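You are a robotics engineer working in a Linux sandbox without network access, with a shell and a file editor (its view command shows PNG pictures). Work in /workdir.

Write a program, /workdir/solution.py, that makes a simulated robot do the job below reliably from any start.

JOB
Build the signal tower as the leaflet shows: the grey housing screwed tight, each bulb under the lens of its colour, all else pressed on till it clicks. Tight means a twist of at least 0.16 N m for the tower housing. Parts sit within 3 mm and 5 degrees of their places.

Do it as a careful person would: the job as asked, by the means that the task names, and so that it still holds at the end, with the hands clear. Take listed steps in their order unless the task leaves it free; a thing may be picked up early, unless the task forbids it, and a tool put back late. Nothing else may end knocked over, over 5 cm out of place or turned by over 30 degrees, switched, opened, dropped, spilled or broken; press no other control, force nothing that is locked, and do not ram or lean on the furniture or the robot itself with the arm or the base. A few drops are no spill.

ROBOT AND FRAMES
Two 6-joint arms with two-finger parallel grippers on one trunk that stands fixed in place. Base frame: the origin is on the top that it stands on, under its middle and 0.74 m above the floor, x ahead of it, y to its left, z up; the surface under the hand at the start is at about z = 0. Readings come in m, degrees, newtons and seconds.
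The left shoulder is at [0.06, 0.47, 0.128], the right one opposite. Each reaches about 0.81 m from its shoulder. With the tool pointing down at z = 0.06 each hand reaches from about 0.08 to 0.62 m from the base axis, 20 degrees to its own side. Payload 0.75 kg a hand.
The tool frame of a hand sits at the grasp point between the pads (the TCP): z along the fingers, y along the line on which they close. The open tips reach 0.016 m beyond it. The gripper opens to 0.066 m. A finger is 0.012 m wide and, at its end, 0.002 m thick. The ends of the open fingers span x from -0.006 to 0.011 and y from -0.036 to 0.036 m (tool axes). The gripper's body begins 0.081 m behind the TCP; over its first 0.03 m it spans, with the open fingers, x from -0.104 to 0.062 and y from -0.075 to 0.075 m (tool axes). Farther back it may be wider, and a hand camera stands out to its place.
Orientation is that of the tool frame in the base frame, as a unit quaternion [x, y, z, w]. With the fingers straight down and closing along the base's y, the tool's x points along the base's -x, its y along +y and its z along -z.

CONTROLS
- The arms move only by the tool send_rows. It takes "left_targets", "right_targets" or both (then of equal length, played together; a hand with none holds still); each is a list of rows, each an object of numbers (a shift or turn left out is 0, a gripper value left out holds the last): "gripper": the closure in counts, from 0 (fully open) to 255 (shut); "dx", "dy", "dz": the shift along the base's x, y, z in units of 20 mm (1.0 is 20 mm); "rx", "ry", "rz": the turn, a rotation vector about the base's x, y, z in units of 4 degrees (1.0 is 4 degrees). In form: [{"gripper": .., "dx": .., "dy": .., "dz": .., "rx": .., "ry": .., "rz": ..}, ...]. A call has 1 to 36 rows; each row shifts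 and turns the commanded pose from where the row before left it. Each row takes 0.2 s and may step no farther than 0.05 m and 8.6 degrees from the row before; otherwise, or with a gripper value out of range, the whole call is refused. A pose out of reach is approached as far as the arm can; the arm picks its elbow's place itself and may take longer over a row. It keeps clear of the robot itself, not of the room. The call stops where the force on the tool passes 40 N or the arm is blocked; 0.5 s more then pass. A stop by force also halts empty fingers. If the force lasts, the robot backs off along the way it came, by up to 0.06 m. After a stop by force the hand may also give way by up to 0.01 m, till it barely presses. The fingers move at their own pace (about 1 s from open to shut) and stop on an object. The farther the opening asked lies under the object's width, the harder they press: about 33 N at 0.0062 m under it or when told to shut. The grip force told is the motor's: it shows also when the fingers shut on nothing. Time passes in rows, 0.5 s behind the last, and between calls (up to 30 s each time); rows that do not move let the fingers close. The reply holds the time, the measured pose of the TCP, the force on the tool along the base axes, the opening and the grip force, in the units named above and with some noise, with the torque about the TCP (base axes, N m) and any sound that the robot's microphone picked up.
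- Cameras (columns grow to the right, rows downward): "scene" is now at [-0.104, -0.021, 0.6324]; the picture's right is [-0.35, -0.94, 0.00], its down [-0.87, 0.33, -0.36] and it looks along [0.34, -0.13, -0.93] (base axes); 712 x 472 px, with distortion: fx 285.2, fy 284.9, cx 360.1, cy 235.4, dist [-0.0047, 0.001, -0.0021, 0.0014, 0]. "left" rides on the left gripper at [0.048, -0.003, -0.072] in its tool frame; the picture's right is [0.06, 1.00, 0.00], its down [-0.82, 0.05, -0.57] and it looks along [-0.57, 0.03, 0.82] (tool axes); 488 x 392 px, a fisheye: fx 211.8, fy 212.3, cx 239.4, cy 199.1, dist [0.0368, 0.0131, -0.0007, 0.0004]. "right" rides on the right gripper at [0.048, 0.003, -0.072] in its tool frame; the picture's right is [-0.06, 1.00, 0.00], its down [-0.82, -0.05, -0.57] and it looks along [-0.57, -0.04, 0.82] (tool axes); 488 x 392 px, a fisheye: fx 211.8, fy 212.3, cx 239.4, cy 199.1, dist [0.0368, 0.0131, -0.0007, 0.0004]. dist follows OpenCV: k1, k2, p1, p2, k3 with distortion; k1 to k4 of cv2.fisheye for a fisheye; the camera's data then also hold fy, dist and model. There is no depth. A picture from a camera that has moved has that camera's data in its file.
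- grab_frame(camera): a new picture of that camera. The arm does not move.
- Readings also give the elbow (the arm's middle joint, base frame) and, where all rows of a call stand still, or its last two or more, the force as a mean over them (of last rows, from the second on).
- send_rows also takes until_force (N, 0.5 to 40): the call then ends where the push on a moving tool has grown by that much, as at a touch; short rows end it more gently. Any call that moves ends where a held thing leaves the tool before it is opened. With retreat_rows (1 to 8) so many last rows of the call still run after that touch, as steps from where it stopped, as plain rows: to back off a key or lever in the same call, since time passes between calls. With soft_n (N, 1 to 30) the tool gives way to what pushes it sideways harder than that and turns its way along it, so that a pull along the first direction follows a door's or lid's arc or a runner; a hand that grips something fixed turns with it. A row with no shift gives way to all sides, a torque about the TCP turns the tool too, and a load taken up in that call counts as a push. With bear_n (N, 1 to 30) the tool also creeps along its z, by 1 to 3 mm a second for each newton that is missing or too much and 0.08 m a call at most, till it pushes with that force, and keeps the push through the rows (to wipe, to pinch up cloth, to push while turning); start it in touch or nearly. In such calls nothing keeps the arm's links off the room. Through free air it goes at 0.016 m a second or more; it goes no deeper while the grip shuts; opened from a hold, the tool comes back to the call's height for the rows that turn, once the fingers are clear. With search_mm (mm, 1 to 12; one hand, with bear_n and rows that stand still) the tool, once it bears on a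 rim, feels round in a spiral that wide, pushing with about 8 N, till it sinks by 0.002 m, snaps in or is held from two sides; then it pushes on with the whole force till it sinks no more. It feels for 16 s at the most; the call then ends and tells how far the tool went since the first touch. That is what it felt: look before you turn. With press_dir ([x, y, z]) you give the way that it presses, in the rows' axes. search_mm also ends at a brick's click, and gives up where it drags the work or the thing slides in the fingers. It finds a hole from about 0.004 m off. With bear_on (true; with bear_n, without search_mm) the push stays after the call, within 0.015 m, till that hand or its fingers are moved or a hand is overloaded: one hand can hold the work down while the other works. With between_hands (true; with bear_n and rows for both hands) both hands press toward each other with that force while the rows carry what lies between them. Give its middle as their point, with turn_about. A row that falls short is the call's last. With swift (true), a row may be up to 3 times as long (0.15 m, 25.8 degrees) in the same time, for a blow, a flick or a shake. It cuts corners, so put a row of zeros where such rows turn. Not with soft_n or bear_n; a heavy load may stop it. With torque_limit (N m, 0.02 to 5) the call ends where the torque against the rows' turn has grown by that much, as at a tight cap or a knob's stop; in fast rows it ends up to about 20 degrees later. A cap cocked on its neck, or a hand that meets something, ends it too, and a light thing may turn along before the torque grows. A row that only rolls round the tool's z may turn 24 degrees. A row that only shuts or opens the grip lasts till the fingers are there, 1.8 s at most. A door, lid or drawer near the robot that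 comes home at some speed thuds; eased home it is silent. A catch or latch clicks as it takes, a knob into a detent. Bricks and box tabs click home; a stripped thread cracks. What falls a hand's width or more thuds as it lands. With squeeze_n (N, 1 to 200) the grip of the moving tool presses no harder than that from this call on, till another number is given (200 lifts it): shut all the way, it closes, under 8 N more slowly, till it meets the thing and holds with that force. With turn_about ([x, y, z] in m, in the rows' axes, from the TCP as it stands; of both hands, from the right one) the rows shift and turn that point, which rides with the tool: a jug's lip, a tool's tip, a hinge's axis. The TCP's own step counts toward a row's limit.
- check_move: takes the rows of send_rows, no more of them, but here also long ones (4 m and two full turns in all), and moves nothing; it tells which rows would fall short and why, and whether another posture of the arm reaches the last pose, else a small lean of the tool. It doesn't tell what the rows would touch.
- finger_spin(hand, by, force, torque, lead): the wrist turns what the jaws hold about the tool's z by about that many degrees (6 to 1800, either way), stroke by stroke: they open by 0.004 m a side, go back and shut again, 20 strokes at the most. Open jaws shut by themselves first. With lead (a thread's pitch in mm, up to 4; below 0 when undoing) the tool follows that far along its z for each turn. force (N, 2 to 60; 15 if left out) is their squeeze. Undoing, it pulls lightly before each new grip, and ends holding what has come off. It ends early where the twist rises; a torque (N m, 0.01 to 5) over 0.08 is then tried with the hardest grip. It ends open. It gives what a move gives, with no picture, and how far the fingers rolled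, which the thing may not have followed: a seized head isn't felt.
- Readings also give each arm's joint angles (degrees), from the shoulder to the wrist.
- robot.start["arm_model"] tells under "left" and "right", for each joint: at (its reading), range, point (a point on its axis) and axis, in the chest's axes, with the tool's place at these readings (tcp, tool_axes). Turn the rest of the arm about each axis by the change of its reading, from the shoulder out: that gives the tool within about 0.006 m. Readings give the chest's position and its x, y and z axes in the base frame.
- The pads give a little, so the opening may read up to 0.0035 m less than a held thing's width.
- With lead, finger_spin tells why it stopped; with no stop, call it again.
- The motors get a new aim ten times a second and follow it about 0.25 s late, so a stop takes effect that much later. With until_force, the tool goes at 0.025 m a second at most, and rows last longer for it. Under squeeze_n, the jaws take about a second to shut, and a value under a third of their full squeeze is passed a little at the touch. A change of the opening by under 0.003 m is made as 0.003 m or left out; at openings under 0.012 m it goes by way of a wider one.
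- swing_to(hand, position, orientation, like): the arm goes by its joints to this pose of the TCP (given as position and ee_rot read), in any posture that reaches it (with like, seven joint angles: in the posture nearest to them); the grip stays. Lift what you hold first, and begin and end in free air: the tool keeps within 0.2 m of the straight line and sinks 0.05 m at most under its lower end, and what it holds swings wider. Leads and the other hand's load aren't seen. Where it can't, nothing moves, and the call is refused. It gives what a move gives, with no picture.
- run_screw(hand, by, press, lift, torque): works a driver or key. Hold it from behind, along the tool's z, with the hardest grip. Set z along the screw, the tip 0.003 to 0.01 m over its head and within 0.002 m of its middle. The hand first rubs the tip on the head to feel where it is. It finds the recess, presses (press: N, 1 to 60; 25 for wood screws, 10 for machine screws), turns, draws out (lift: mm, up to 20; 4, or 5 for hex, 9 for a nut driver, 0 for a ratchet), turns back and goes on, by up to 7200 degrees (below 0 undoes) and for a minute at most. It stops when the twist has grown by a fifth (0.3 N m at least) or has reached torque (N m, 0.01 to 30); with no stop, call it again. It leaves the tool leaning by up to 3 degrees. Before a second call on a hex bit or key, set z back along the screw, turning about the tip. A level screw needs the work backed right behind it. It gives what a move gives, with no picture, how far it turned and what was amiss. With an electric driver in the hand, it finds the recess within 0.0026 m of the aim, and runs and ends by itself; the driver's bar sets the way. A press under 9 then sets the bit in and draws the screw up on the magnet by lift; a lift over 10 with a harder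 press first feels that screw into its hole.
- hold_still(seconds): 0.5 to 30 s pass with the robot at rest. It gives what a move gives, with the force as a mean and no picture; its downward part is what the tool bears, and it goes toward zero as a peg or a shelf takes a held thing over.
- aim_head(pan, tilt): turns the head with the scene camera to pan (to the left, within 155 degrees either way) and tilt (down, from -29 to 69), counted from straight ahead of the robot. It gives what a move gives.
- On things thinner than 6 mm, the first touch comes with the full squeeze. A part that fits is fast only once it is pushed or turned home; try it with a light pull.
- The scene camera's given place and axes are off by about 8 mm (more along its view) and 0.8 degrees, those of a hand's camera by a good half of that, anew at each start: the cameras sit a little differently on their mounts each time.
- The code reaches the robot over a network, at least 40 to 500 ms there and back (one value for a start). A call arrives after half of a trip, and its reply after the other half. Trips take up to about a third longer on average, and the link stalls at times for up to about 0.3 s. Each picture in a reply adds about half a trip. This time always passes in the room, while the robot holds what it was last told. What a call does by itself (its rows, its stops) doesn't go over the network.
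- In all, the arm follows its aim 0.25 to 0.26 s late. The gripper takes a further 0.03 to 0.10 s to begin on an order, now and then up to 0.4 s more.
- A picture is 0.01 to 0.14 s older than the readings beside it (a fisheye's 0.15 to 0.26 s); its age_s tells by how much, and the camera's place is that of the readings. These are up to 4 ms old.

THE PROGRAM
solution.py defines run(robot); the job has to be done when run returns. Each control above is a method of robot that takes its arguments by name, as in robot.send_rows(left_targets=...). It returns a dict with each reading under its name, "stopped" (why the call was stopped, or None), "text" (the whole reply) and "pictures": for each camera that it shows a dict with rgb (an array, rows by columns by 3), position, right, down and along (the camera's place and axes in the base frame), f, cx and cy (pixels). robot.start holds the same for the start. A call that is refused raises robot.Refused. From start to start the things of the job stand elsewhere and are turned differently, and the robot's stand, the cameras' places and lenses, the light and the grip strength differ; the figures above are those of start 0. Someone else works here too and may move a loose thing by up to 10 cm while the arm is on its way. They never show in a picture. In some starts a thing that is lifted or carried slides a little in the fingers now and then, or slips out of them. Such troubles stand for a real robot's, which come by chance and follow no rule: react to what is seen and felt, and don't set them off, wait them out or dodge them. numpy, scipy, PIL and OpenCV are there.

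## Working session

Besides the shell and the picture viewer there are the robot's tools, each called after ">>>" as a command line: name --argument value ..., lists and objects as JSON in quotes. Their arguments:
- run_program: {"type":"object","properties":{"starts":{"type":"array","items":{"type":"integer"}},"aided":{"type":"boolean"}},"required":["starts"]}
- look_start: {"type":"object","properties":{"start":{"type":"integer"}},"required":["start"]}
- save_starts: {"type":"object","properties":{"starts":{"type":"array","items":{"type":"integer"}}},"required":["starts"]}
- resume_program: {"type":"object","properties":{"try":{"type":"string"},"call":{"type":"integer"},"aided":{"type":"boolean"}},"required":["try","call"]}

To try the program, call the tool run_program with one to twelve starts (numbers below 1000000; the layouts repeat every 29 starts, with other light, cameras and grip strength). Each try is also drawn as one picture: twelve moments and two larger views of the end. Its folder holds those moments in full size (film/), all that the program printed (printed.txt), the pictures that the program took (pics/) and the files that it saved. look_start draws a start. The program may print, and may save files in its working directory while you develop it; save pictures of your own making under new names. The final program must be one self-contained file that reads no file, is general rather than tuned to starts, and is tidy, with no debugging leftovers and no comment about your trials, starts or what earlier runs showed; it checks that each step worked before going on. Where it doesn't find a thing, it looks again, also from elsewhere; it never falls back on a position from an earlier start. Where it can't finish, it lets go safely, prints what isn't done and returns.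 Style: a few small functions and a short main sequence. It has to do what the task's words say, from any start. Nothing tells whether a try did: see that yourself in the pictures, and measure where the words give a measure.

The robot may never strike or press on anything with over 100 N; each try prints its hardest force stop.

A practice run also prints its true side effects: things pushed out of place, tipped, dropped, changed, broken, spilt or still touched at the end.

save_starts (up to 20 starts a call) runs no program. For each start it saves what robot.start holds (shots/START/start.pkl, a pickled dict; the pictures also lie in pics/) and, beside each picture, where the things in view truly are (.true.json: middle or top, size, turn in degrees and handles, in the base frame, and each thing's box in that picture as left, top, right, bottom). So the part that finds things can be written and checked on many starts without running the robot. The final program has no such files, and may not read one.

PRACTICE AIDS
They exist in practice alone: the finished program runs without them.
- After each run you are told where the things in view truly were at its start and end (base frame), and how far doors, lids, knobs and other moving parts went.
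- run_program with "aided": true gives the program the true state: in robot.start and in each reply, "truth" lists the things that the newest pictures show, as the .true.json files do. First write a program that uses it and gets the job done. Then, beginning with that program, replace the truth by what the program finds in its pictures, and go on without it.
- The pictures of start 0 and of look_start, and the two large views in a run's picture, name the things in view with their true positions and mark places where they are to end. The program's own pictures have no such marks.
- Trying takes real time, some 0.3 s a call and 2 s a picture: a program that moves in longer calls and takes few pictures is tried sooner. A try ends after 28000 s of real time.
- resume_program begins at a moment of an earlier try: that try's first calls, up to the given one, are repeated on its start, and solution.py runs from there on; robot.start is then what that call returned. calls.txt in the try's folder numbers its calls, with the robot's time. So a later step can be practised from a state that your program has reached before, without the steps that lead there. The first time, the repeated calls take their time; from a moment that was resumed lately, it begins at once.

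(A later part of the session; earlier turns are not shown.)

```bash
cd /workdir && cat src/h_bench.py src/i_job.py
```

```text
# ---------------------------------------------------------------- the robot at its bench

# The height of each part's foot in the finished tower, in the order of the leaflet.
SEATS = {"housing": 0.022, "green bulb": 0.06, "green lens": 0.062, "yellow bulb": 0.1,
         "yellow lens": 0.102, "red bulb": 0.14, "red lens": 0.142, "buzzer": 0.182, "cover": 0.208}
SEARCH_ORDER = ["green lens", "yellow lens", "red lens", "housing", "buzzer", "cover", "base",
                "green bulb", "yellow bulb", "red bulb"]
SEARCH_SPOTS = [(0.08, 0.17), (0.3, 0.1), (0.3, 0.3), (0.35, 0.5)]
PARK = np.array([0, -25, 110, 0, 95, 0]) * DEG


class Bench:
    """The two arms, the cameras, and what they have found out about the table."""

    def __init__(self, robot):
        self.robot, self.world = Listener(robot), Map(robot.start)
        self.arms = {hand: Arm(self.robot, self.world, hand) for hand in SHOULDERS}
        self.tower, self.block, self.pan = ["base"], [], None
        self.lost_at, self.taken_from = {name: [] for name in SHAPES}, {}
        self.view = self.world.view("scene", robot.start["pictures"]["scene"])
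        self.leaflet = find_leaflet(self.view)

    def other(self, arm):
        return next(other for other in self.arms.values() if other is not arm)

    def nearest_arm(self, name):
        return min(self.arms.values(), key=lambda arm: apart(SHOULDERS[arm.hand], self.world.pose(name).p))

    def held_by(self, arm):
        return [name for name, holder in self.world.holder.items() if holder == arm.hand]

    def posts(self, arm, *but):
        """All that this arm has to keep clear of, with the other arm parked."""
        posts = robot_posts() + self.block + (leaflet_posts(self.leaflet) if self.leaflet else [])
        posts += [part_post(name, pose) for name, pose in self.world.parts(*but, *self.held_by(arm))]
        posts += [[*poses[-1].p[:2], 0.13, 0, 0.05] for name, poses in self.lost_at.items()
                  if poses and name not in self.world.holder]
        centres, radii = arm_balls(self.other(arm).hand, PARK)
        return np.array(posts + [[x, y, r, z - r, z + r] for (x, y, z), r in zip(centres[0], radii)])

    def go(self, arm, goal, opening=None):
        load = [[*middle_of(name, self.world.local(name)), 1.1 * radius_of(name) + 0.005]
                for name in self.held_by(arm)]
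        corners = route(arm.hand, arm.angles, goal, self.posts(arm), max(arm.opening, opening or 0), load)
        if corners is None:
            raise Trouble(f"there is no clear way for the {arm.hand} arm")
        arm.follow([np.linspace(a, b, 40) for a, b in zip(corners, corners[1:])], opening)

    def park(self, *arms):
        for arm in arms:
            if abs(arm.angles - PARK).max() > 8 * DEG:
                self.go(arm, PARK)

    def travel(self, arm, tool, opening=None):
        self.park(self.other(arm))
        self.go(arm, angles_for(arm.hand, tool), opening)

    def look(self, arm=None):
        """Takes a picture with a hand's or the head's camera; gives how well each part matches."""
        camera = arm.hand if arm else "scene"
        picture = self.robot.grab_frame(camera=camera)["pictures"][camera]
        self.view = self.world.view(camera, picture, arm.opening if arm else OPEN)
        for name in self.held_by(arm) if arm else []:
            self.world.follow_slip(self.view, name)
        return self.world.observe(camera, self.view, bool(arm) and arm.opening > OPEN - 0.0005)

    def look_from_head(self, pan=0):
        if pan != self.pan:
            self.robot.aim_head(pan=pan, tilt=65)
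        self.pan = pan
        return self.look()

    def looks_from_hand(self, arm, target, count):
        """Looks at a place from several sides, one after the other."""
        for tool in viewpoints(arm.hand, target, self.posts(arm), count):
            self.travel(arm, tool, OPEN)
            yield self.look(arm)

    def lose(self, name):
        self.lost_at[name].append(self.world.pose(name))
        self.world.forget(name)

    def pick_out(self, names, around=None):
        """Hunts for parts in the newest picture and puts them on the map; gives those not found."""
        missing = []
        for name in names:
            score, pose = hunt(self.view, name, self.world.parts(name), self.leaflet, self.lost_at[name], around)
            if score > 0.6:
                turnable = name == "base" or abs(pose.axis[2]) < 0.7
                self.world.put(name, pose, flat_spread(0.03, 0.3 * turnable))
            else:
                missing.append(name)
        if len(missing) < len(names):
            self.world.observe(self.view.camera, self.view)
        return missing

    def place_block(self):
        posts, whole = find_block(self.view)
        if whole or not self.block:
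            self.block = posts

    def find_with_head(self, names):
        self.park(*self.arms.values())
        for pan in (0, 50, -50):
            if names:
                self.look_from_head(pan)
                names = self.pick_out(names)
            if pan == 0 and not self.block:
                self.leaflet = find_leaflet(self.view) or self.leaflet
                self.place_block()
        return names

    def find_with_hands(self, names):
        for arm in self.arms.values():
            for x, y in SEARCH_SPOTS:
                spot = np.array([x, np.copysign(y, SHOULDERS[arm.hand][1]), 0.05])
                for _ in self.looks_from_hand(arm, spot, 1) if names else ():
                    names = self.pick_out(names)
        if names:
            raise Trouble(f"the {names[0]} is nowhere to be seen")

    def survey(self):
        """Finds all parts and calibrates both arms on them."""
        for hand in self.arms:
            self.world.find_mount(hand, self.robot.start["pictures"][hand])
        missing = self.find_with_head(SEARCH_ORDER)
        self.find_with_hands([name for name in missing if name == "base"])
        missing = [name for name in missing if name != "base"]
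        for arm in self.arms.values():
            places = np.array([pose.p for _, pose in self.world.parts()])
            own = places[np.argsort(apart(places.T, SHOULDERS[arm.hand]))[:5]]
            for target in (own.mean(0), self.world.pose("base").p):
                for _ in self.looks_from_hand(arm, target, 2):
                    missing = self.pick_out(missing)
        self.find_with_hands(missing)

    def notice_moves(self):
        """Loose parts that the head's camera should show but doesn't have been moved."""
        seen = self.look_from_head()
        for name, pose in self.world.parts(*self.tower, *seen):
            if outline(self.view, name, pose, self.world.parts(name))[1] > 0.7:
                self.pick_out([name], around=pose.p)
        self.place_block()

    def seat(self, name):
        return Pose([*self.world.pose("base").p[:2], SEATS[name]])

    def open_catches(self):
        """Every part of the tower but the base and the housing has a catch."""
        return len(self.tower[2:]) - self.robot.catches[-1]

    def plan(self, name, failed):
        arms = self.arms.items()
        plan = plan_move(name, self.world.pose(name), self.seat(name),
                         {hand: self.posts(arm, name) for hand, arm in arms},
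                         {hand: self.posts(arm, name, *self.tower) for hand, arm in arms},
                         {hand: arm.angles for hand, arm in arms}, failed)
        if plan.hand is None:
            self.lose(name)
            raise Trouble(f"no hand can get at the {name}")
        return plan


# ---------------------------------------------------------------- handling the parts

GRASP_SPREAD = [0.7 * MM, 0.3 * MM, 0.7 * MM, 0.7 * DEG, 0.8 * DEG, 0.7 * DEG]
# How far over its seat a part meets the rim of what it goes into.
RIMS = {"housing": 0.008, "bulb": 0.0065, "lens": 0.0045, "buzzer": 0.0045, "cover": 0.004}
OFFSETS = np.array([[0, 0, 0], [0, 0, 0], [1.3, 0, 0], [-0.7, 1.1, 0], [-0.7, -1.1, 0]]) * MM
PRESSES, FIRM_PRESSES = (8, 14, 20, 26, 32, 38), (8, 14, 20, 26, 44)
THREAD, PITCH = 0.007, 0.00175
SNUG, TIGHT = 0.25, 0.45


def spot(bench, arm, name, spread):
    """Looks at a loose part, which has to be about where it was, and the same way up."""
    world = bench.world
    from_above = spread > 0.002
    spread = flat_spread(spread, 30 * spread * (abs(world.pose(name).axis[2]) < 0.7))
    world.loosen(name, spread)
    seen = bench.look(arm)
    if from_above and bench.lost_at[name] and not is_bulb(name):
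        score, pose = search(bench.view, name, turned_over(name, world.pose(name)), 12, world.parts(name))
        if score > max(0.6, seen.get(name, 0) + 0.08):
            world.put(name, on_table(bench.view, name, pose), spread)
            raise Moved(f"the {name} is the other way round")
    if name not in seen:
        bench.lose(name)
        raise Moved(f"the {name} is not where it was")


def between_pads(held):
    """Closing jaws centre a part and square it to their faces."""
    axis = unit(held.axis * [1, 0, 1])
    return Pose(held.p * [1, 0, 1], turn(np.cross(held.axis, axis)) @ held.R)


def check_hold(bench, arm, name):
    """Sees how the part sits in the fingers now."""
    if not arm.holds(name) or name not in bench.look(arm):
        raise Trouble(f"the {name} is not in the fingers as it should be")


def fetch(bench, name, plan):
    arm, world = bench.arms[plan.hand], bench.world
    grasp = world.pose(name).inv @ plan.take
    bench.travel(arm, plan.take.moved(UP * HOVER), plan.opening)
    for height, spread, within in ((0.028, 0.005, 0.003), (0, 0.001, 0.001)):
        spot(bench, arm, name, spread)
        take = off_table(world.pose(name) @ grasp, arm.opening)
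        if apart(arm.tool.p, take.p) > 0.015:
            raise Moved(f"the {name} is not where it was")
        arm.settle(take.moved(UP * height), within)
    spot(bench, arm, name, 0.0003)
    held = between_pads(arm.tool.inv @ world.pose(name))
    arm.grip(0)
    bench.taken_from[name] = world.pose(name), take
    world.put(name, held, np.zeros(6), arm.hand)
    world.loosen(name, GRASP_SPREAD, GRIP)
    arm.rise(HOVER)
    check_hold(bench, arm, name)


def tool_for(bench, name, place, like):
    """The tool pose, turned about like another, that puts the held part at place."""
    held = bench.world.local(name)
    axis = like.R @ held.axis
    R = turn(unit(np.cross(axis, place.axis)) * np.arccos(min(1, axis @ place.axis))) @ like.R
    return Pose(place.p - R @ held.p, R)


def set_down(bench, arm, name, place, like):
    """Puts the held part on the table."""
    bench.travel(arm, like.moved(UP * HOVER))
    for height, within in ((0.012, 0.003), (0.001, 0.0015)):
        bench.look(arm)
        arm.settle(off_table(tool_for(bench, name, place, like), opening_for(name)).moved(UP * height), within)
    arm.grip(opening_for(name))
    bench.world.put(name, place, flat_spread(0.003, 0.1 * is_bulb(name)))
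    arm.rise(HOVER)
    spot(bench, arm, name, 0.003)


def line_up(bench, name, plan, from_afar=True, offset=0.0):
    """Lowers the held part into its seat, through the middle of the rim and ending upright."""
    def over_seat(shift):
        return tool_for(bench, name, bench.seat(name), plan.leave).moved(shift)

    def poise():
        arm.settle(arm.swung_up(over_seat(UP * end + offset), rim - end + 0.007), 0.003)

    arm, rim, end = bench.arms[plan.hand], RIMS[kind_of(name)], (THREAD - 0.0025) * (name == "housing")
    if from_afar:
        aside = look_shift(name, plan.leave.R, plan.slant)
        bench.travel(arm, over_seat(aside + UP * RUN_IN))
        arm.move(over_seat(aside))
        check_hold(bench, arm, name)
        arm.move(over_seat(UP * lift_over_seat(name)))
    poise()
    check_hold(bench, arm, name)
    poise()
    for _ in range(7):
        if not arm.nudge(bench.world.pose(name).p, bench.seat(name).p + UP * rim + offset):
            break
    bench.robot.listen()
    arm.press(0, bench.world.pose(name).p[2] - SEATS[name] - end)


def snaps_in(bench, arm, name, attempt):
    """Presses the held part harder and harder, and eases off; gives whether it has snapped in.

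    After a pop, a snap may be that of the sprung catch, so the pressing goes on."""
    def on_rim():
        return bench.world.pose(name).p[2] > SEATS[name] + RIMS[kind_of(name)] - 0.0005

    for force in FIRM_PRESSES if attempt % 2 else PRESSES:
        if bench.robot.gained or on_rim() and force > PRESSES[1 + attempt // 2] or arm.press(force):
            break
    arm.ease_off()
    return bench.robot.gained or bench.robot.snapped and not on_rim()


def press_home(bench, name, plan):
    """Presses the held part on and lets go; one that stays on the rim is tried a little aside."""
    arm = bench.arms[plan.hand]
    for attempt, offset in enumerate(OFFSETS):
        line_up(bench, name, plan, attempt == 0, offset)
        if snaps_in(bench, arm, name, attempt):
            arm.grip(opening_for(name))
            return
        arm.rise(0.01)
    raise Trouble(f"the {name} does not snap in")


def twist_of(arm):
    return arm.reading("torque")[2]


def tighten(arm):
    """Turns on in small steps with the full grip; gives whether the housing came tight."""
    arm.grip(0)
    for _ in range(10):
        arm.roll(4 * DEG)
        if twist_of(arm) > TIGHT:
            return True
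    return False


def regrip(arm, seated, roll, height):
    """Opens the hand and turns it back to a roll of the last joint, at a height over the seat."""
    arm.roll(roll - arm.angles[5], [{"gripper": 0}])
    goal = angles_for(arm.hand, seated.moved(UP * height))
    arm.move(chain(arm.hand, np.r_[goal[:5], roll])[0])


def screw_on(bench, name, plan):
    """Runs the housing down its thread, stroke by stroke, and tightens it."""
    arm = bench.arms[plan.hand]
    line_up(bench, name, plan)
    held = bench.world.local(name)
    if np.hypot(*held.p[:2]) > 0.0035 or np.hypot(*held.axis[:2]) > 3 * DEG:
        raise Trouble("the housing has slid out of line with the hand")
    seated = bench.seat(name) @ grip_pose(name, 0).inv
    sector = screw_sector(arm.hand, seated, bench.posts(arm, *bench.tower))
    first, last = (arm.roll_limit(end[5]) for end in sector)
    if last - first < 40 * DEG:
        raise Trouble("there is no room to turn the housing")
    turns_made, tight = 0, False
    while not tight and turns_made < 1.5 * THREAD / PITCH:
        before = arm.angles[5]
        arm.grip(0, 14)
        if not arm.holds(name):
            raise Trouble("the housing has come off the base")
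        snug = arm.roll(last - before, torque_limit=SNUG) or twist_of(arm) > SNUG
        turns_made += (arm.angles[5] - before) / (2 * np.pi)
        height = max(0, THREAD - PITCH * (turns_made + (last - first) / (2 * np.pi)))
        regrip(arm, seated, max(first, arm.angles[5] - 45 * DEG) if snug else first, height)
        tight = snug and tighten(arm)
    if tight and turns_made > 0.5 * THREAD / PITCH:
        arm.grip(OPEN)
        return
    for _ in range(int((turns_made + 0.5) * 2 * np.pi / (last - first)) + 1):
        regrip(arm, seated, last, THREAD / 2)
        arm.grip(0)
        arm.roll(first - last)
    raise Trouble("the housing does not take the thread")


def sits_on_tower(bench, arm, name):
    """Looks whether the part is on top of the tower, from elsewhere too if need be."""
    bench.world.put_on_base(name, SEATS[name])
    for seen in itertools.chain([bench.look(arm)], bench.looks_from_hand(arm, bench.seat(name).p, 3)):
        if seen.get(name, 0) > 0.55:
            return True
    bench.lose(name)
    return False


def leave_on_tower(bench, arm, name):
    """A part counts as fitted if it shows in its place, or if every catch was heard to shut."""
    bench.world.put_on_base(name, SEATS[name])
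    bench.tower.append(name)
    arm.rise(0.06)
    if sits_on_tower(bench, arm, name) and bench.world.pose(name).p[2] < SEATS[name] + 0.005:
        return
    if name == "housing" or bench.open_catches() > 0:
        bench.tower.remove(name)
        raise Trouble(f"the {name} does not sit in its place")
    bench.world.put_on_base(name, SEATS[name])


def back_off(bench, arm):
    """After a mishap: lifts the hand clear, and puts what it still holds back where it came from."""
    over_tower = apart(arm.tool.p, bench.seat("cover").p) < 0.03
    if any(map(arm.holds, bench.held_by(arm))):
        arm.grip(0)
    dropped = [name for name in bench.held_by(arm) if not arm.holds(name)]
    for name in dropped:
        bench.lose(name)
    if arm.tool.p[2] < 0.11 + SEATS.get(bench.tower[-1], 0) * over_tower:
        arm.rise(0.06, OPEN if dropped else None)
    for name in bench.held_by(arm):
        set_down(bench, arm, name, *bench.taken_from[name])
    if dropped and over_tower:
        sits_on_tower(bench, arm, dropped[0])


def prepare(bench, name, failed):
    """Frees the hands, makes sure of where things are, and plans the part's next move."""
    for arm in bench.arms.values():
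        if bench.held_by(arm):
            back_off(bench, arm)
    if name not in bench.world.holder:
        bench.find_with_hands(bench.find_with_head([name]))
    bench.notice_moves()
    return bench.plan(name, failed)


def carry_out(bench, name, plan):
    """Moves a part to the tower, or to a better place on the table."""
    arm = bench.arms[plan.hand]
    fetch(bench, name, plan)
    if plan.stage:
        set_down(bench, arm, name, plan.stage, plan.leave)
    else:
        (screw_on if name == "housing" else press_home)(bench, name, plan)
        leave_on_tower(bench, arm, name)


def recover(bench, trouble):
    print(f"Mishap: {trouble}.")
    for arm in bench.arms.values():
        with suppress(Trouble):
            back_off(bench, arm)


def add_part(bench, name):
    """Gets one part onto the tower, starting over after each mishap."""
    failed = Counter()
    for _ in range(12):
        plan = None
        try:
            plan = prepare(bench, name, failed)
            carry_out(bench, name, plan)
            failed.clear()
        except Trouble as trouble:
            if plan:
                failed[plan.hand, plan.slant] += 0.3 if isinstance(trouble, Moved) else 1
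            recover(bench, trouble)
        if name in bench.tower:
            return
    raise Trouble(f"the {name} could not be fitted")


def press_again(bench, name, forces):
    """Takes hold of a part in the tower, from the side if others are on it, and presses it down."""
    def place():
        return Pose([*bench.world.pose(name).p[:2], SEATS[name]])

    covered = name != bench.tower[-1]
    choices = [(option.cost + 5 * (covered and abs(slant) < 45), option.tool, arm) for arm in bench.arms.values()
               for slant, option in options(arm.hand, name, place(), bench.posts(arm, name), side_stations).items()]
    if not choices:
        raise Trouble(f"no hand can get at the {name}")
    _, tool, arm = min(choices, key=lambda choice: choice[0])
    grasp, (_, near, far) = place().inv @ tool, side_stations(name, tool.R, 0)
    bench.travel(arm, tool.moved(far), opening_for(name))
    for shift, within in ((near, 0.002), (0, 0.001), (0, 0.0006)):
        bench.look(arm)
        arm.settle((place() @ grasp).moved(shift), within)
    bench.robot.listen()
    arm.grip(0)
    for force in forces:
        if bench.robot.gained or arm.press(force):
            break
    arm.ease_off()
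    arm.grip(opening_for(name))
    arm.move(arm.tool.moved(far))


def shut_catches(bench):
    """A side load may spring a catch lower down; only a push on its own part shuts it for sure."""
    names = [name for name in bench.tower[2:] if not is_bulb(name) or name == bench.tower[-1]]
    for forces, name in itertools.product((PRESSES[:4], FIRM_PRESSES), names):
        if bench.open_catches() > 0:
            print(f"A catch is open: pressing the {name} again.")
            try:
                press_again(bench, name, forces)
            except Trouble as trouble:
                recover(bench, trouble)


def check_tower(bench):
    """With the hands clear, the lenses and the cover have to show in their places, all latched."""
    bench.park(*bench.arms.values())
    seen = bench.look_from_head()
    for name in ("green lens", "yellow lens", "red lens", "cover"):
        if name not in seen and not sits_on_tower(bench, bench.nearest_arm(name), name):
            raise Trouble(f"the {name} has left its place")
    if bench.open_catches() > 0:
        raise Trouble("a catch of the tower does not stay shut")


def let_go(bench, arm):
    """Puts a part that is still held back where it came from, or else down right under the hand."""
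    with suppress(Trouble):
        if bench.held_by(arm):
            back_off(bench, arm)
    for name in bench.held_by(arm):
        arm.feel_down(arm.tool.p[2], 20)
        arm.grip(OPEN)
        bench.world.put(name, bench.world.pose(name), np.zeros(6))
        arm.rise(HOVER)


def clear_hands(bench):
    for arm in bench.arms.values():
        with suppress(Trouble, bench.robot.Refused):
            let_go(bench, arm)
            bench.park(arm)


def run(robot):
    bench = Bench(robot)
    try:
        bench.survey()
        for name in SEATS:
            add_part(bench, name)
            shut_catches(bench)
        check_tower(bench)
        print("The signal tower is built.")
    except (Trouble, robot.Refused) as trouble:
        missing = ", ".join(name for name in SEATS if name not in bench.tower)
        print(f"Not finished: {trouble}. Parts still to be fitted: {missing or 'none'}.")
    clear_hands(bench)
```

```bash
cd /workdir && ls runs | tail -30; ls runs/060* -d; for d in runs/060*2099* ; do ls $d | head; grep -n -i -E "mishap|catch|built|Not fin" $d/printed.txt | head -30; done; cat dev/tail.py
```

```text
058_start2095
058_start2096
058_start2098
058_start2099
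058_start2100
058_start2101
059_start2122
059_start2131
059_start2132
059_start2133
059_start2134
059_start2135
059_start2136
059_start2137
059_start2138
059_start2139
059_start2140
059_start2141
060_start2089
060_start2090
060_start2092
060_start2094
060_start2096
060_start2099
060_start2101
060_start2131
060_start2134
060_start2135
060_start2136
060_start2137
runs/060_start2089
runs/060_start2090
runs/060_start2092
runs/060_start2094
runs/060_start2096
runs/060_start2099
runs/060_start2101
runs/060_start2131
runs/060_start2134
runs/060_start2135
runs/060_start2136
runs/060_start2137
calls.txt
ck_buzzer.pkl
ck_buzzer_over.pkl
ck_cover.pkl
ck_cover_over.pkl
ck_green_bulb.pkl
ck_green_bulb_over.pkl
ck_green_lens.pkl
ck_green_lens_over.pkl
ck_housing.pkl
1:Mishap: the green bulb is not where it was.
2:Mishap: the green bulb is not where it was.
3:Mishap: the yellow bulb is not where it was.
4:Mishap: the yellow bulb is not where it was.
5:Mishap: the yellow bulb is not where it was.
6:The signal tower is built.


# ================================================================ DEV TAIL
import pickle, os, time, sys, traceback
np.set_printoptions(precision=1, suppress=True, linewidth=200)
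_out = None
def say(*a):
    global _out
    _out = _out or open('out.txt', 'w')
    print(*a, file=_out, flush=True)
def tname(n): return 'tower ' + n if n in ('housing', 'buzzer', 'cover') else n
def freeze(o):
    if isinstance(o, Pose): return ('__P', o.p.copy(), o.R.copy())
    if isinstance(o, Leaflet): return ('__L', *o)
    if isinstance(o, Plan): return ('__N', *map(freeze, o))
    if isinstance(o, dict): return {k: freeze(v) for k, v in o.items() if k not in ('robot', 'view', 'world', 'arms', 'pictures')}
    if isinstance(o, np.ndarray): return o.copy()
    if isinstance(o, list): return [freeze(x) for x in o]
    if type(o) is tuple: return ('__T', *map(freeze, o))
    return o
def thaw(o):
    if isinstance(o, tuple) and o and isinstance(o[0], str):
        if o[0] == '__P': return Pose(*o[1:])
        if o[0] == '__T': return tuple(map(thaw, o[1:]))
        if o[0] == '__L': return Leaflet(*o[1:])
        if o[0] == '__N': return Plan(*map(thaw, o[1:]))
    if isinstance(o, dict): return {k: thaw(v) for k, v in o.items()}
    if isinstance(o, list): return [thaw(x) for x in o]
    return o
class Spy:
    def __init__(s, robot):
        s.r, s.start, s.Refused, s.n, s.t, s.truth = robot, robot.start, robot.Refused, 0, 0, {}
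    def __getattr__(s, name):
        def call(**kw):
            r = getattr(s.r, name)(**kw); s.n += 1; s.t = r.get('time_s', s.t); s.last = r
            if r.get('truth'):
                tr = r['truth']; tr = tr['things'] if isinstance(tr, dict) else tr
                s.truth = {t['name']: t for t in tr}
            extra = [l[:90] for l in r['text'].splitlines() if any(w in l.lower() for w in ('sound', 'click', 'thud', 'crack', 'heard', 'micro', 'felt', 'search', 'first touch', 'out of reach'))]
            if name == 'send_rows':
                h = 'left' if 'left_targets' in kw else 'right'
                opt = {k: v for k, v in kw.items() if 'targets' not in k and v != 200}
                say(f"  #{s.n} t{s.t:.0f} {h[0]} {len(kw[h + '_targets'])}r {sys._getframe(4).f_code.co_name}<{sys._getframe(6).f_code.co_name}", opt or '', 'F', np.array(r[h + '_wrist_force']), 'Tz %.2f' % r[h + '_torque'][2], 'w %.1f' % (r[h + '_gripper_width'] * 1e3), (r['stopped'] or '')[:110], *extra)
            elif extra: say('  #', s.n, name, *extra)
            return r
        return call
for _k in ('n', 't', 'truth', 'last'): setattr(Listener, _k, property(lambda s, k=_k: getattr(s.robot, k)))
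def state_of(b):
    return dict(bench=freeze(vars(b)), world=freeze(vars(b.world)), arms={h: freeze(vars(a)) for h, a in b.arms.items()}, n=b.robot.n, catches=list(b.robot.catches))
def checkpoint(b, tag, **more):
    pickle.dump(dict(state_of(b), more=freeze(more)), open(f'ck_{tag}.pkl'.replace(' ', '_'), 'wb'))
    say(f'== checkpoint {tag} call {b.robot.n} t {b.robot.t:.0f} real {time.time() - _t0:.0f}')
def restore(robot, path):
    d = thaw(pickle.load(open(path, 'rb')))
    b = Bench.__new__(Bench); vars(b).update(d['bench']); robot.n = d['n']; b.robot = robot = Listener(robot); robot.catches = d.get('catches', [0])
    b.world = Map.__new__(Map); vars(b.world).update(d['world']); b.arms = {}
    for h, v in d['arms'].items():
        a = b.arms[h] = Arm.__new__(Arm); vars(a).update(v); a.robot, a.world = robot, b.world
    for a in b.arms.values(): a.strained = getattr(a, 'strained', False)
    return b, d['more']
_look = Bench.look
def look(self, arm=None):
    before = state_of(self); c0 = time.process_time()
    seen = _look(self, arm); w = self.world; cam = arm.hand if arm else 'scene'
    pickle.dump(dict(before, camera=cam, picture=self.robot.last['pictures'][cam], after=freeze(vars(w)), truth=self.robot.truth), open(f'look_{self.robot.n:03d}.pkl', 'wb'))
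    def short(n): return ''.join(x[0] for x in n.split()) if ' ' in n else n[:3]
    def err(n):
        t = self.robot.truth.get(tname(n))
        if not t or n not in w.holder or not (w.holder[n] or n == FOCUS[0] or n == self.tower[-1]): return ''
        p = w.pose(n); return str((middle_of(n, p) - t['centre']) * 1e3) + 'tilt %.1f/%.1f' % (np.arccos(min(1, p.axis[2])) / DEG, t.get('tilt', -1))
    say(f"  #{self.robot.n} LOOK {cam} {time.process_time() - c0:.1f}s", *(f'{short(n)}:{s:.2f}{err(n)}' for n, s in seen.items()),
        *(f'| held {short(n)} {(w.local(n) @ (UP * GRIP_HEIGHTS[kind_of(n)])) * 1e3} sl {np.arctan2(w.local(n).axis[0], -w.local(n).axis[2]) / DEG:.1f} y {w.local(n).axis[1] / DEG:.1f} slip {np.linalg.norm(thaw(before)["world"]["rest"][n].p + thaw(before)["world"]["state"][w.slots[n]][:3] - w.local(n).p) * 1e3:.1f}' for n in (self.held_by(arm) if arm else [])))
    return seen
Bench.look = look
MOVES = []
_send = Arm.send
def send(self, rows, **k):
    q0, cmd = self.world.angles[self.hand].copy(), angles_for(self.hand, self.command)
    r = _send(self, rows, **k)
    MOVES.append(dict(n=self.robot.n, who=sys._getframe(1).f_code.co_name, hand=self.hand, q0=q0, cmd=cmd, q=self.world.angles[self.hand].copy(), err=self.world.joint_error(self.hand), F=self.reading('wrist_force'), T=self.reading('torque'), stopped=r, rows=len(rows), w=self.opening, pulse=getattr(self, '_pulse', None)))
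    self._pulse = None
    pickle.dump(MOVES, open('moves.pkl', 'wb'))
    return r
Arm.send = send
_along = Arm.aims_along
def aims_along(self, paths, stride):
    aims, way = _along(self, paths, stride); self._pulse = (self.world.reading_for(self.hand, chain(self.hand, aims[-1])[0]), way, self.world.reading_for(self.hand, chain(self.hand, paths[-1][-1])[0]))
    return aims, way
Arm.aims_along = aims_along
_follow = Arm.follow
def follow(self, paths, *a, **k):
    try: _follow(self, paths, *a, **k)
    finally:
        g = paths[-1][-1]; m = chain(self.hand, g)[0].step_to(self.tool)
        say('      miss', m[:3] * 1e3, 'dq', np.round((self.angles - g) / DEG * 100).astype(int), 'q', np.round(g / DEG).astype(int), 'sync', SYNC.pop() if SYNC else '')
Arm.follow = follow
_plan = Bench.plan
def plan(self, name, failed):
    FOCUS[0] = name; c0 = time.process_time(); p = _plan(self, name, failed)
    say(f'PLAN {name} at', self.world.pose(name).p * 1e3, p.hand, p.slant, 'cost %.1f' % p.cost, p.stage and p.stage.p * 1e3, f'{time.process_time() - c0:.1f}s'); return p
Bench.plan = plan
FOCUS = [None]; _t0 = time.time()
def show_map(b):
    for h in b.arms: say(h, 'joint err', b.world.joint_error(h) / DEG, 'mount', b.world.state[b.world.slots[h]][:3] * 1e3, 'foot', b.world.state[b.world.slots[h + ' foot']] * 1e3, 'flange', b.world.state[b.world.slots[h + ' flange']][:3] * 1e3)
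    say('base', b.world.pose('base').p * 1e3, 'leaflet', b.leaflet and b.leaflet.middle * 1e3)

SYNC = []
_learn = Arm.learn_lag
def learn_lag(self, *a):
    c = self.command; _learn(self, *a); d = c.step_to(self.command)
    if np.linalg.norm(d[:3]) > 0.0007 or np.linalg.norm(d[3:]) > 0.3 * DEG: SYNC.append(np.r_[d[:3] * 1e3, d[3:] / DEG])
Arm.learn_lag = learn_lag
SEATED = [None]
_line_up = line_up
def line_up(bench, name, plan, *a, **k):
    SEATED[0] = bench, name, plan; return _line_up(bench, name, plan, *a, **k)
def where(arm):
    if not SEATED[0] or SEATED[0][1] not in SEATED[0][0].held_by(arm): return str(arm.tool @ GRIP * 1e3)
    b, name, plan = SEATED[0]
    if name not in b.held_by(arm): return ''
    p = b.world.pose(name); return f'{(p.p - b.seat(name).p) * 1e3} tilt {p.axis[:2] / DEG}'
_press, _nudge = Arm.press, Arm.nudge
def press(self, force, depth=0.0):
    if depth > 0 and SEATED[0] and SEATED[0][0].held_by(self): checkpoint(SEATED[0][0], SEATED[0][1] + ' over', plan=SEATED[0][2])
    q = self.angles; r = _press(self, force, depth); say('      at', where(self), 'press', force, 'dq', np.round((self.angles - q) / DEG * 100).astype(int)); return r
def nudge(self, point, target):
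    q = self.angles; m = jacobian(self.hand, q, point)[:3, 1]; e = target - point; e = e - m * e[2] / m[2]
    r = _nudge(self, point, target); say('      nudge miss was', -e[:2] * 1e3, 'dq', np.round((self.angles - q) / DEG * 100).astype(int) if r else 'none'); return r
Arm.press, Arm.nudge = press, nudge
_add = add_part
def add_part(bench, name):
    checkpoint(bench, name); _add(bench, name)
_print = print
def print(*a, **k):
    _print(*a, **k)
    if not k: say('PRINT', *a)
_run = run
def resume(robot, path, name):
    b, more = restore(Spy(robot), path); names = list(SEATS)
    try:
        for n in names[names.index(name):]: add_part(b, n); shut_catches(b)
        check_tower(b); print('built')
    except Trouble as e: print('Stopped', e)
    clear_hands(b)
def run(robot):
    try: _run(Spy(robot))
    except Exception: say(traceback.format_exc()); raise
    say('END real %.0f' % (time.time() - _t0))
```

```bash
cd /workdir && grep -n -E "PLAN|PRINT|LOOK" runs/060_start2099/out.txt | sed -n 1,80p | cut -c1-260
```

```text
5:  #4 LOOK scene 0.0s
8:  #6 LOOK left 0.2s yl:0.78 buz:0.87 rb:0.99 bas:1.00 fin:1.00
11:  #8 LOOK left 0.1s yl:0.83 buz:0.96 gb:0.94 hou:1.00 fin:0.92
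14:  #10 LOOK left 0.2s rl:0.92 gl:0.97 bas:0.94 hou:0.97 cov:0.90 fin:0.93
17:  #12 LOOK left 0.1s rl:0.92 gl:0.91 bas:1.00 hou:0.99 buz:0.99 fin:0.94
22:  #15 LOOK right 0.3s rl:0.74 gl:0.92 bas:0.98 hou:0.97 buz:1.00 fin:0.97
25:  #17 LOOK right 0.1s rl:0.90 gl:0.88 bas:0.95 hou:0.97 cov:0.87 fin:1.00
28:  #19 LOOK right 0.1s rl:0.89 gl:0.91 bas:0.99 hou:0.97 buz:1.00 gb:0.66 fin:0.84
31:  #21 LOOK right 0.1s rl:0.91 gl:0.91 bas:0.98 hou:0.97 buz:0.99 cov:0.91 fin:1.00
33:  #22 LOOK scene 0.2s rl:0.98 yl:1.00 gl:0.97 bas:0.99 gb:0.99 cov:0.87 hou:1.00 buz:1.00 yb:0.98 rb:1.00
34:PLAN housing at [351.8 131.9  -0. ] left 0 cost 0.1 None 0.0s
39:  #25 LOOK left 0.2s hou:0.83[ 5.  -5.9 -0.5]tilt 0.0/0.0 buz:0.92 bas:1.00 yb:0.97 fin:1.00
42:  #27 LOOK left 0.1s hou:0.80[ 5.3 -5.6 -0.5]tilt 0.0/0.0 buz:0.90 bas:1.00 fin:1.00
47:  #30 LOOK left 0.1s hou:0.76[ 5.9 -5.9 -0.5]tilt 0.0/0.0 buz:0.87 bas:1.00 fin:1.00
51:  #33 LOOK left 0.8s hou:0.92[ 5.4 -5.2 -0. ]tilt 0.2/0.0 buz:0.90 bas:1.00 yb:0.91 | held hou [ 0.2  0.  10.3] sl -0.0 y 0.1 slip 0.4
56:  #36 LOOK left 0.8s rl:0.88 hou:0.94[ 2.8 -5.1  0.1]tilt 0.3/0.0 bas:0.97 cov:0.91 | held hou [ 0.2  0.  10.3] sl -0.2 y 0.1 slip 0.1
61:  #39 LOOK left 0.8s rl:0.84 gl:0.88 hou:0.91[ 3.5 -4.  -0. ]tilt 1.2/2.0 bas:0.70 cov:0.90 | held hou [ 0.2  0.  10.3] sl -0.2 y 0.1 slip 0.0
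99:  #69 LOOK left 0.1s rl:0.78 yl:0.84 gl:0.94 hou:0.96[ 3.7 -4.4 -0.3]tilt 0.1/0.0 bas:0.92 cov:0.92 fin:1.00
101:  #70 LOOK scene 0.1s rl:0.98 yl:0.98 gl:0.99 hou:0.87[ 3.5 -4.4 -0.5]tilt 0.0/0.0 bas:0.98 gb:0.95 cov:0.87 buz:1.00
102:PLAN green bulb at [163.6 312.6   8. ] left 58 cost 3.1 None 0.1s
105:  #72 LOOK left 0.1s gb:0.94[ 6.1 -3.1 -0. ]tilt 90.0/90.0 buz:0.99
108:  #74 LOOK left 0.1s gb:0.85[ 6.3 -2.7 -0. ]tilt 90.0/90.0
111:  #76 LOOK left 0.1s
112:PRINT Mishap: the green bulb is not where it was.
117:  #79 LOOK scene 0.2s rl:0.98 yl:0.99 gl:0.99 hou:0.99[ 3.1 -4.4 -0.7]tilt 0.1/0.0 bas:1.00 cov:0.88 buz:1.00 yb:0.98 rb:1.00
118:  #80 LOOK scene 0.2s rl:0.98 yl:0.99 gl:0.99 hou:0.99[ 3.1 -4.4 -0.7]tilt 0.1/0.0 bas:1.00 gb:1.00[ 6.2 -3.2  0. ]tilt 90.0/90.0 cov:0.87 buz:1.00 yb:0.98 rb:1.00
119:PLAN green bulb at [163.7 311.7   8. ] left 58 cost 3.1 None 0.0s
122:  #82 LOOK left 0.1s gb:0.94[ 6.3 -2.8  0. ]tilt 90.0/90.0 buz:0.99
125:  #84 LOOK left 0.1s gb:0.86[ 6.2 -2.6  0. ]tilt 90.0/90.0
134:  #89 LOOK left 0.1s
135:PRINT Mishap: the green bulb is not where it was.
140:  #92 LOOK scene 0.2s rl:0.98 yl:0.99 gl:0.99 hou:0.99[ 3.  -4.4 -0.7]tilt 0.1/0.0 bas:1.00 cov:0.86 buz:1.00 yb:0.98 rb:1.00
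141:  #93 LOOK scene 0.2s rl:0.98 yl:0.99 gl:0.99 hou:0.99[ 3.  -4.5 -0.8]tilt 0.1/0.0 bas:1.00 gb:1.00[ 6.2 -3.3  0. ]tilt 90.0/90.0 cov:0.87 buz:1.00 yb:0.98 rb:1.00
142:PLAN green bulb at [163.6 311.7   8. ] left 70 cost 3.3 [ 168.6 -154.9    8. ] 0.2s
145:  #95 LOOK left 0.1s gb:0.97[ 6.5 -2.6  0. ]tilt 90.0/90.0 buz:0.98
148:  #97 LOOK left 0.1s gb:0.90[ 6.2 -2.4  0. ]tilt 90.0/90.0
151:  #99 LOOK left 0.1s gb:0.61[ 6.3 -2.4  0. ]tilt 90.0/90.0
155:  #102 LOOK left 0.3s gb:0.91[ 6.3 -2.7  0.4]tilt 89.9/90.0 buz:0.98 | held gb [ 2.4 -0.  10.4] sl 69.9 y -0.1 slip 0.1
158:  #104 LOOK left 0.3s gl:0.94 gb:0.89[ 0.6 -2.8 -0.2]tilt 89.4/90.0 | held gb [ 2.6 -0.  10.3] sl 69.7 y -0.0 slip 0.3
161:  #106 LOOK left 0.3s gb:0.90[ 0.4 -3.3  0.8]tilt 89.5/90.0 | held gb [ 2.6 -0.  10.2] sl 69.4 y -0.1 slip 0.1
167:  #110 LOOK left 0.1s gl:0.94 gb:0.93[-1.1 -4.3  0. ]tilt 90.0/90.0
168:  #111 LOOK scene 0.1s rl:0.86 yl:0.97 yb:0.99 rb:0.88
169:PLAN green bulb at [ 171.2 -153.3    8. ] left 58 cost 1.2 None 0.0s
172:  #113 LOOK left 0.1s gl:0.94 gb:0.92[-1.2 -4.2 -0. ]tilt 90.0/90.0 cov:0.58
175:  #115 LOOK left 0.1s gl:0.91 gb:0.89[-0.9 -4.5 -0. ]tilt 90.0/90.0
178:  #117 LOOK left 0.1s gb:0.66[-0.7 -4.4 -0. ]tilt 90.0/90.0
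182:  #120 LOOK left 0.2s gl:0.95 gb:0.86[-0.7 -3.3 -0.4]tilt 90.0/90.0 | held gb [ 3.1 -0.  11.1] sl 58.0 y 0.0 slip 0.3
187:  #123 LOOK left 0.3s yl:0.89 rl:0.79 gb:0.93[ 2.5 -5.  -0.4]tilt 0.6/1.0 hou:0.93[ 1.8 -4.9 -1. ]tilt 0.1/0.0 | held gb [ 3.2 -0.  10.9] sl 58.1 y 0.1 slip 0.3
192:  #126 LOOK left 0.3s rl:0.72 gb:0.91[ 2.3 -4.7  0.5]tilt 1.8/2.0 bas:0.98 | held gb [ 3.3  0.  10.7] sl 58.2 y 0.1 slip 0.3
216:  #138 LOOK left 0.1s rl:0.85 gb:0.89[ 1.6 -4.9 -0.7]tilt 0.1/0.0 hou:0.92 bas:0.95
218:  #139 LOOK scene 0.2s rl:0.99 yl:1.00 gl:0.99 gb:1.00[ 1.8 -4.8 -0.1]tilt 0.1/0.0 hou:0.95 bas:1.00 cov:0.86 buz:0.99 yb:0.99 rb:1.00
219:PLAN green lens at [348.1 -71.3   0. ] right -15 cost 0.2 None 0.1s
224:  #142 LOOK right 0.2s gl:0.85[-0.1 -6.1 -0.4]tilt 0.0/0.0 cov:0.93 hou:0.87 bas:0.84 fin:0.97
227:  #144 LOOK right 0.1s gl:0.84[ 0.2 -5.6 -0.4]tilt 0.0/0.0 cov:0.93 bas:0.76 buz:0.93 fin:0.98
230:  #146 LOOK right 0.1s gl:0.83[ 0.7 -5.5 -0.4]tilt 0.0/0.0 cov:0.97 bas:0.99 buz:0.90 fin:1.00
234:  #149 LOOK right 0.8s gl:0.98[ 0.4 -6.3 -0.8]tilt 0.3/0.0 cov:0.89 hou:0.84 bas:0.91 | held gl [ 2.8  0.  10.7] sl -15.0 y 0.1 slip 0.1
239:  #152 LOOK right 0.8s gl:0.99[ 3.1 -4.9  0.1]tilt 0.1/0.0 yl:0.86 gb:0.92[ 3.2 -4.6  0.7]tilt 0.4/0.0 hou:0.95 bas:0.74 | held gl [ 2.8  0.  10.6] sl -14.9 y 0.1 slip 0.0
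244:  #155 LOOK right 0.8s gl:0.98[ 2.8 -5.4  0.9]tilt 0.9/1.0 rl:0.83 hou:0.75 bas:0.70 buz:1.00 | held gl [ 2.8  0.  10.6] sl -15.0 y 0.1 slip 0.2
262:  #164 LOOK right 0.2s gl:0.92[ 2.9 -5.1 -0.3]tilt 0.2/0.0 rl:0.90 yl:0.81 hou:0.76 bas:0.83 buz:1.00 fin:0.94
264:  #165 LOOK scene 0.2s gl:0.95[ 2.9 -5.1 -0.3]tilt 0.2/0.0 rl:0.95 yl:0.99 hou:0.88 bas:1.00 cov:0.93 buz:1.00 yb:0.99 rb:1.00
265:PLAN yellow bulb at [418.9 331.    8. ] left -110 cost 3.2 [345.1  -8.6   8. ] 0.1s
270:  #168 LOOK left 0.1s yb:0.99[ 6.7 -6.1 -0. ]tilt 90.0/90.0 rb:0.93
273:  #170 LOOK left 0.1s yb:0.96[ 6.8 -6.2 -0. ]tilt 90.0/90.0
282:  #175 LOOK left 0.1s
283:PRINT Mishap: the yellow bulb is not where it was.
288:  #178 LOOK scene 0.2s gl:0.99[ 2.8 -5.  -0.3]tilt 0.2/0.0 rl:0.98 yl:0.99 hou:0.94 bas:1.00 cov:0.94 buz:1.00 rb:1.00
289:  #179 LOOK scene 0.2s gl:0.99[ 2.8 -5.1 -0.2]tilt 0.2/0.0 rl:0.98 yl:0.99 hou:0.94 bas:1.00 cov:0.95 buz:1.00 yb:0.98[ 6.6 -5.3  0. ]tilt 90.0/90.0 rb:1.00
290:PLAN yellow bulb at [418.5 331.    8. ] left 90 cost 3.2 [351.4 -14.9   8. ] 0.1s
293:  #181 LOOK left 0.1s yb:0.99[ 6.9 -6.   0. ]tilt 90.0/90.0
296:  #183 LOOK left 0.1s yb:0.94[ 6.7 -6.   0. ]tilt 90.0/90.0
303:  #187 LOOK left 0.1s
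304:PRINT Mishap: the yellow bulb is not where it was.
309:  #190 LOOK scene 0.1s gl:0.99[ 2.8 -5.1 -0.2]tilt 0.2/0.0 rl:0.98 yl:0.99 hou:0.94 bas:1.00 cov:0.94 buz:1.00 rb:1.00
310:  #191 LOOK scene 0.1s gl:0.99[ 2.8 -5.1 -0.2]tilt 0.2/0.0 rl:0.98 yl:0.99 hou:0.94 bas:1.00 cov:0.94 buz:1.00 yb:0.98[ 6.6 -5.3  0. ]tilt 90.0/90.0 rb:1.00
311:PLAN yellow bulb at [418.5 331.    8. ] left -110 cost 3.2 [351.4  14.9   8. ] 0.1s
314:  #193 LOOK left 0.1s yb:0.99[ 6.6 -6.3  0. ]tilt 90.0/90.0 rb:0.93
317:  #195 LOOK left 0.1s yb:0.97[ 6.7 -6.2  0. ]tilt 90.0/90.0
322:  #198 LOOK left 0.1s
323:PRINT Mishap: the yellow bulb is not where it was.
328:  #201 LOOK scene 0.1s gl:0.99[ 2.8 -5.1 -0.2]tilt 0.3/0.0 rl:0.98 yl:0.99 hou:0.95 bas:1.00 cov:0.94 buz:1.00 rb:1.00
```

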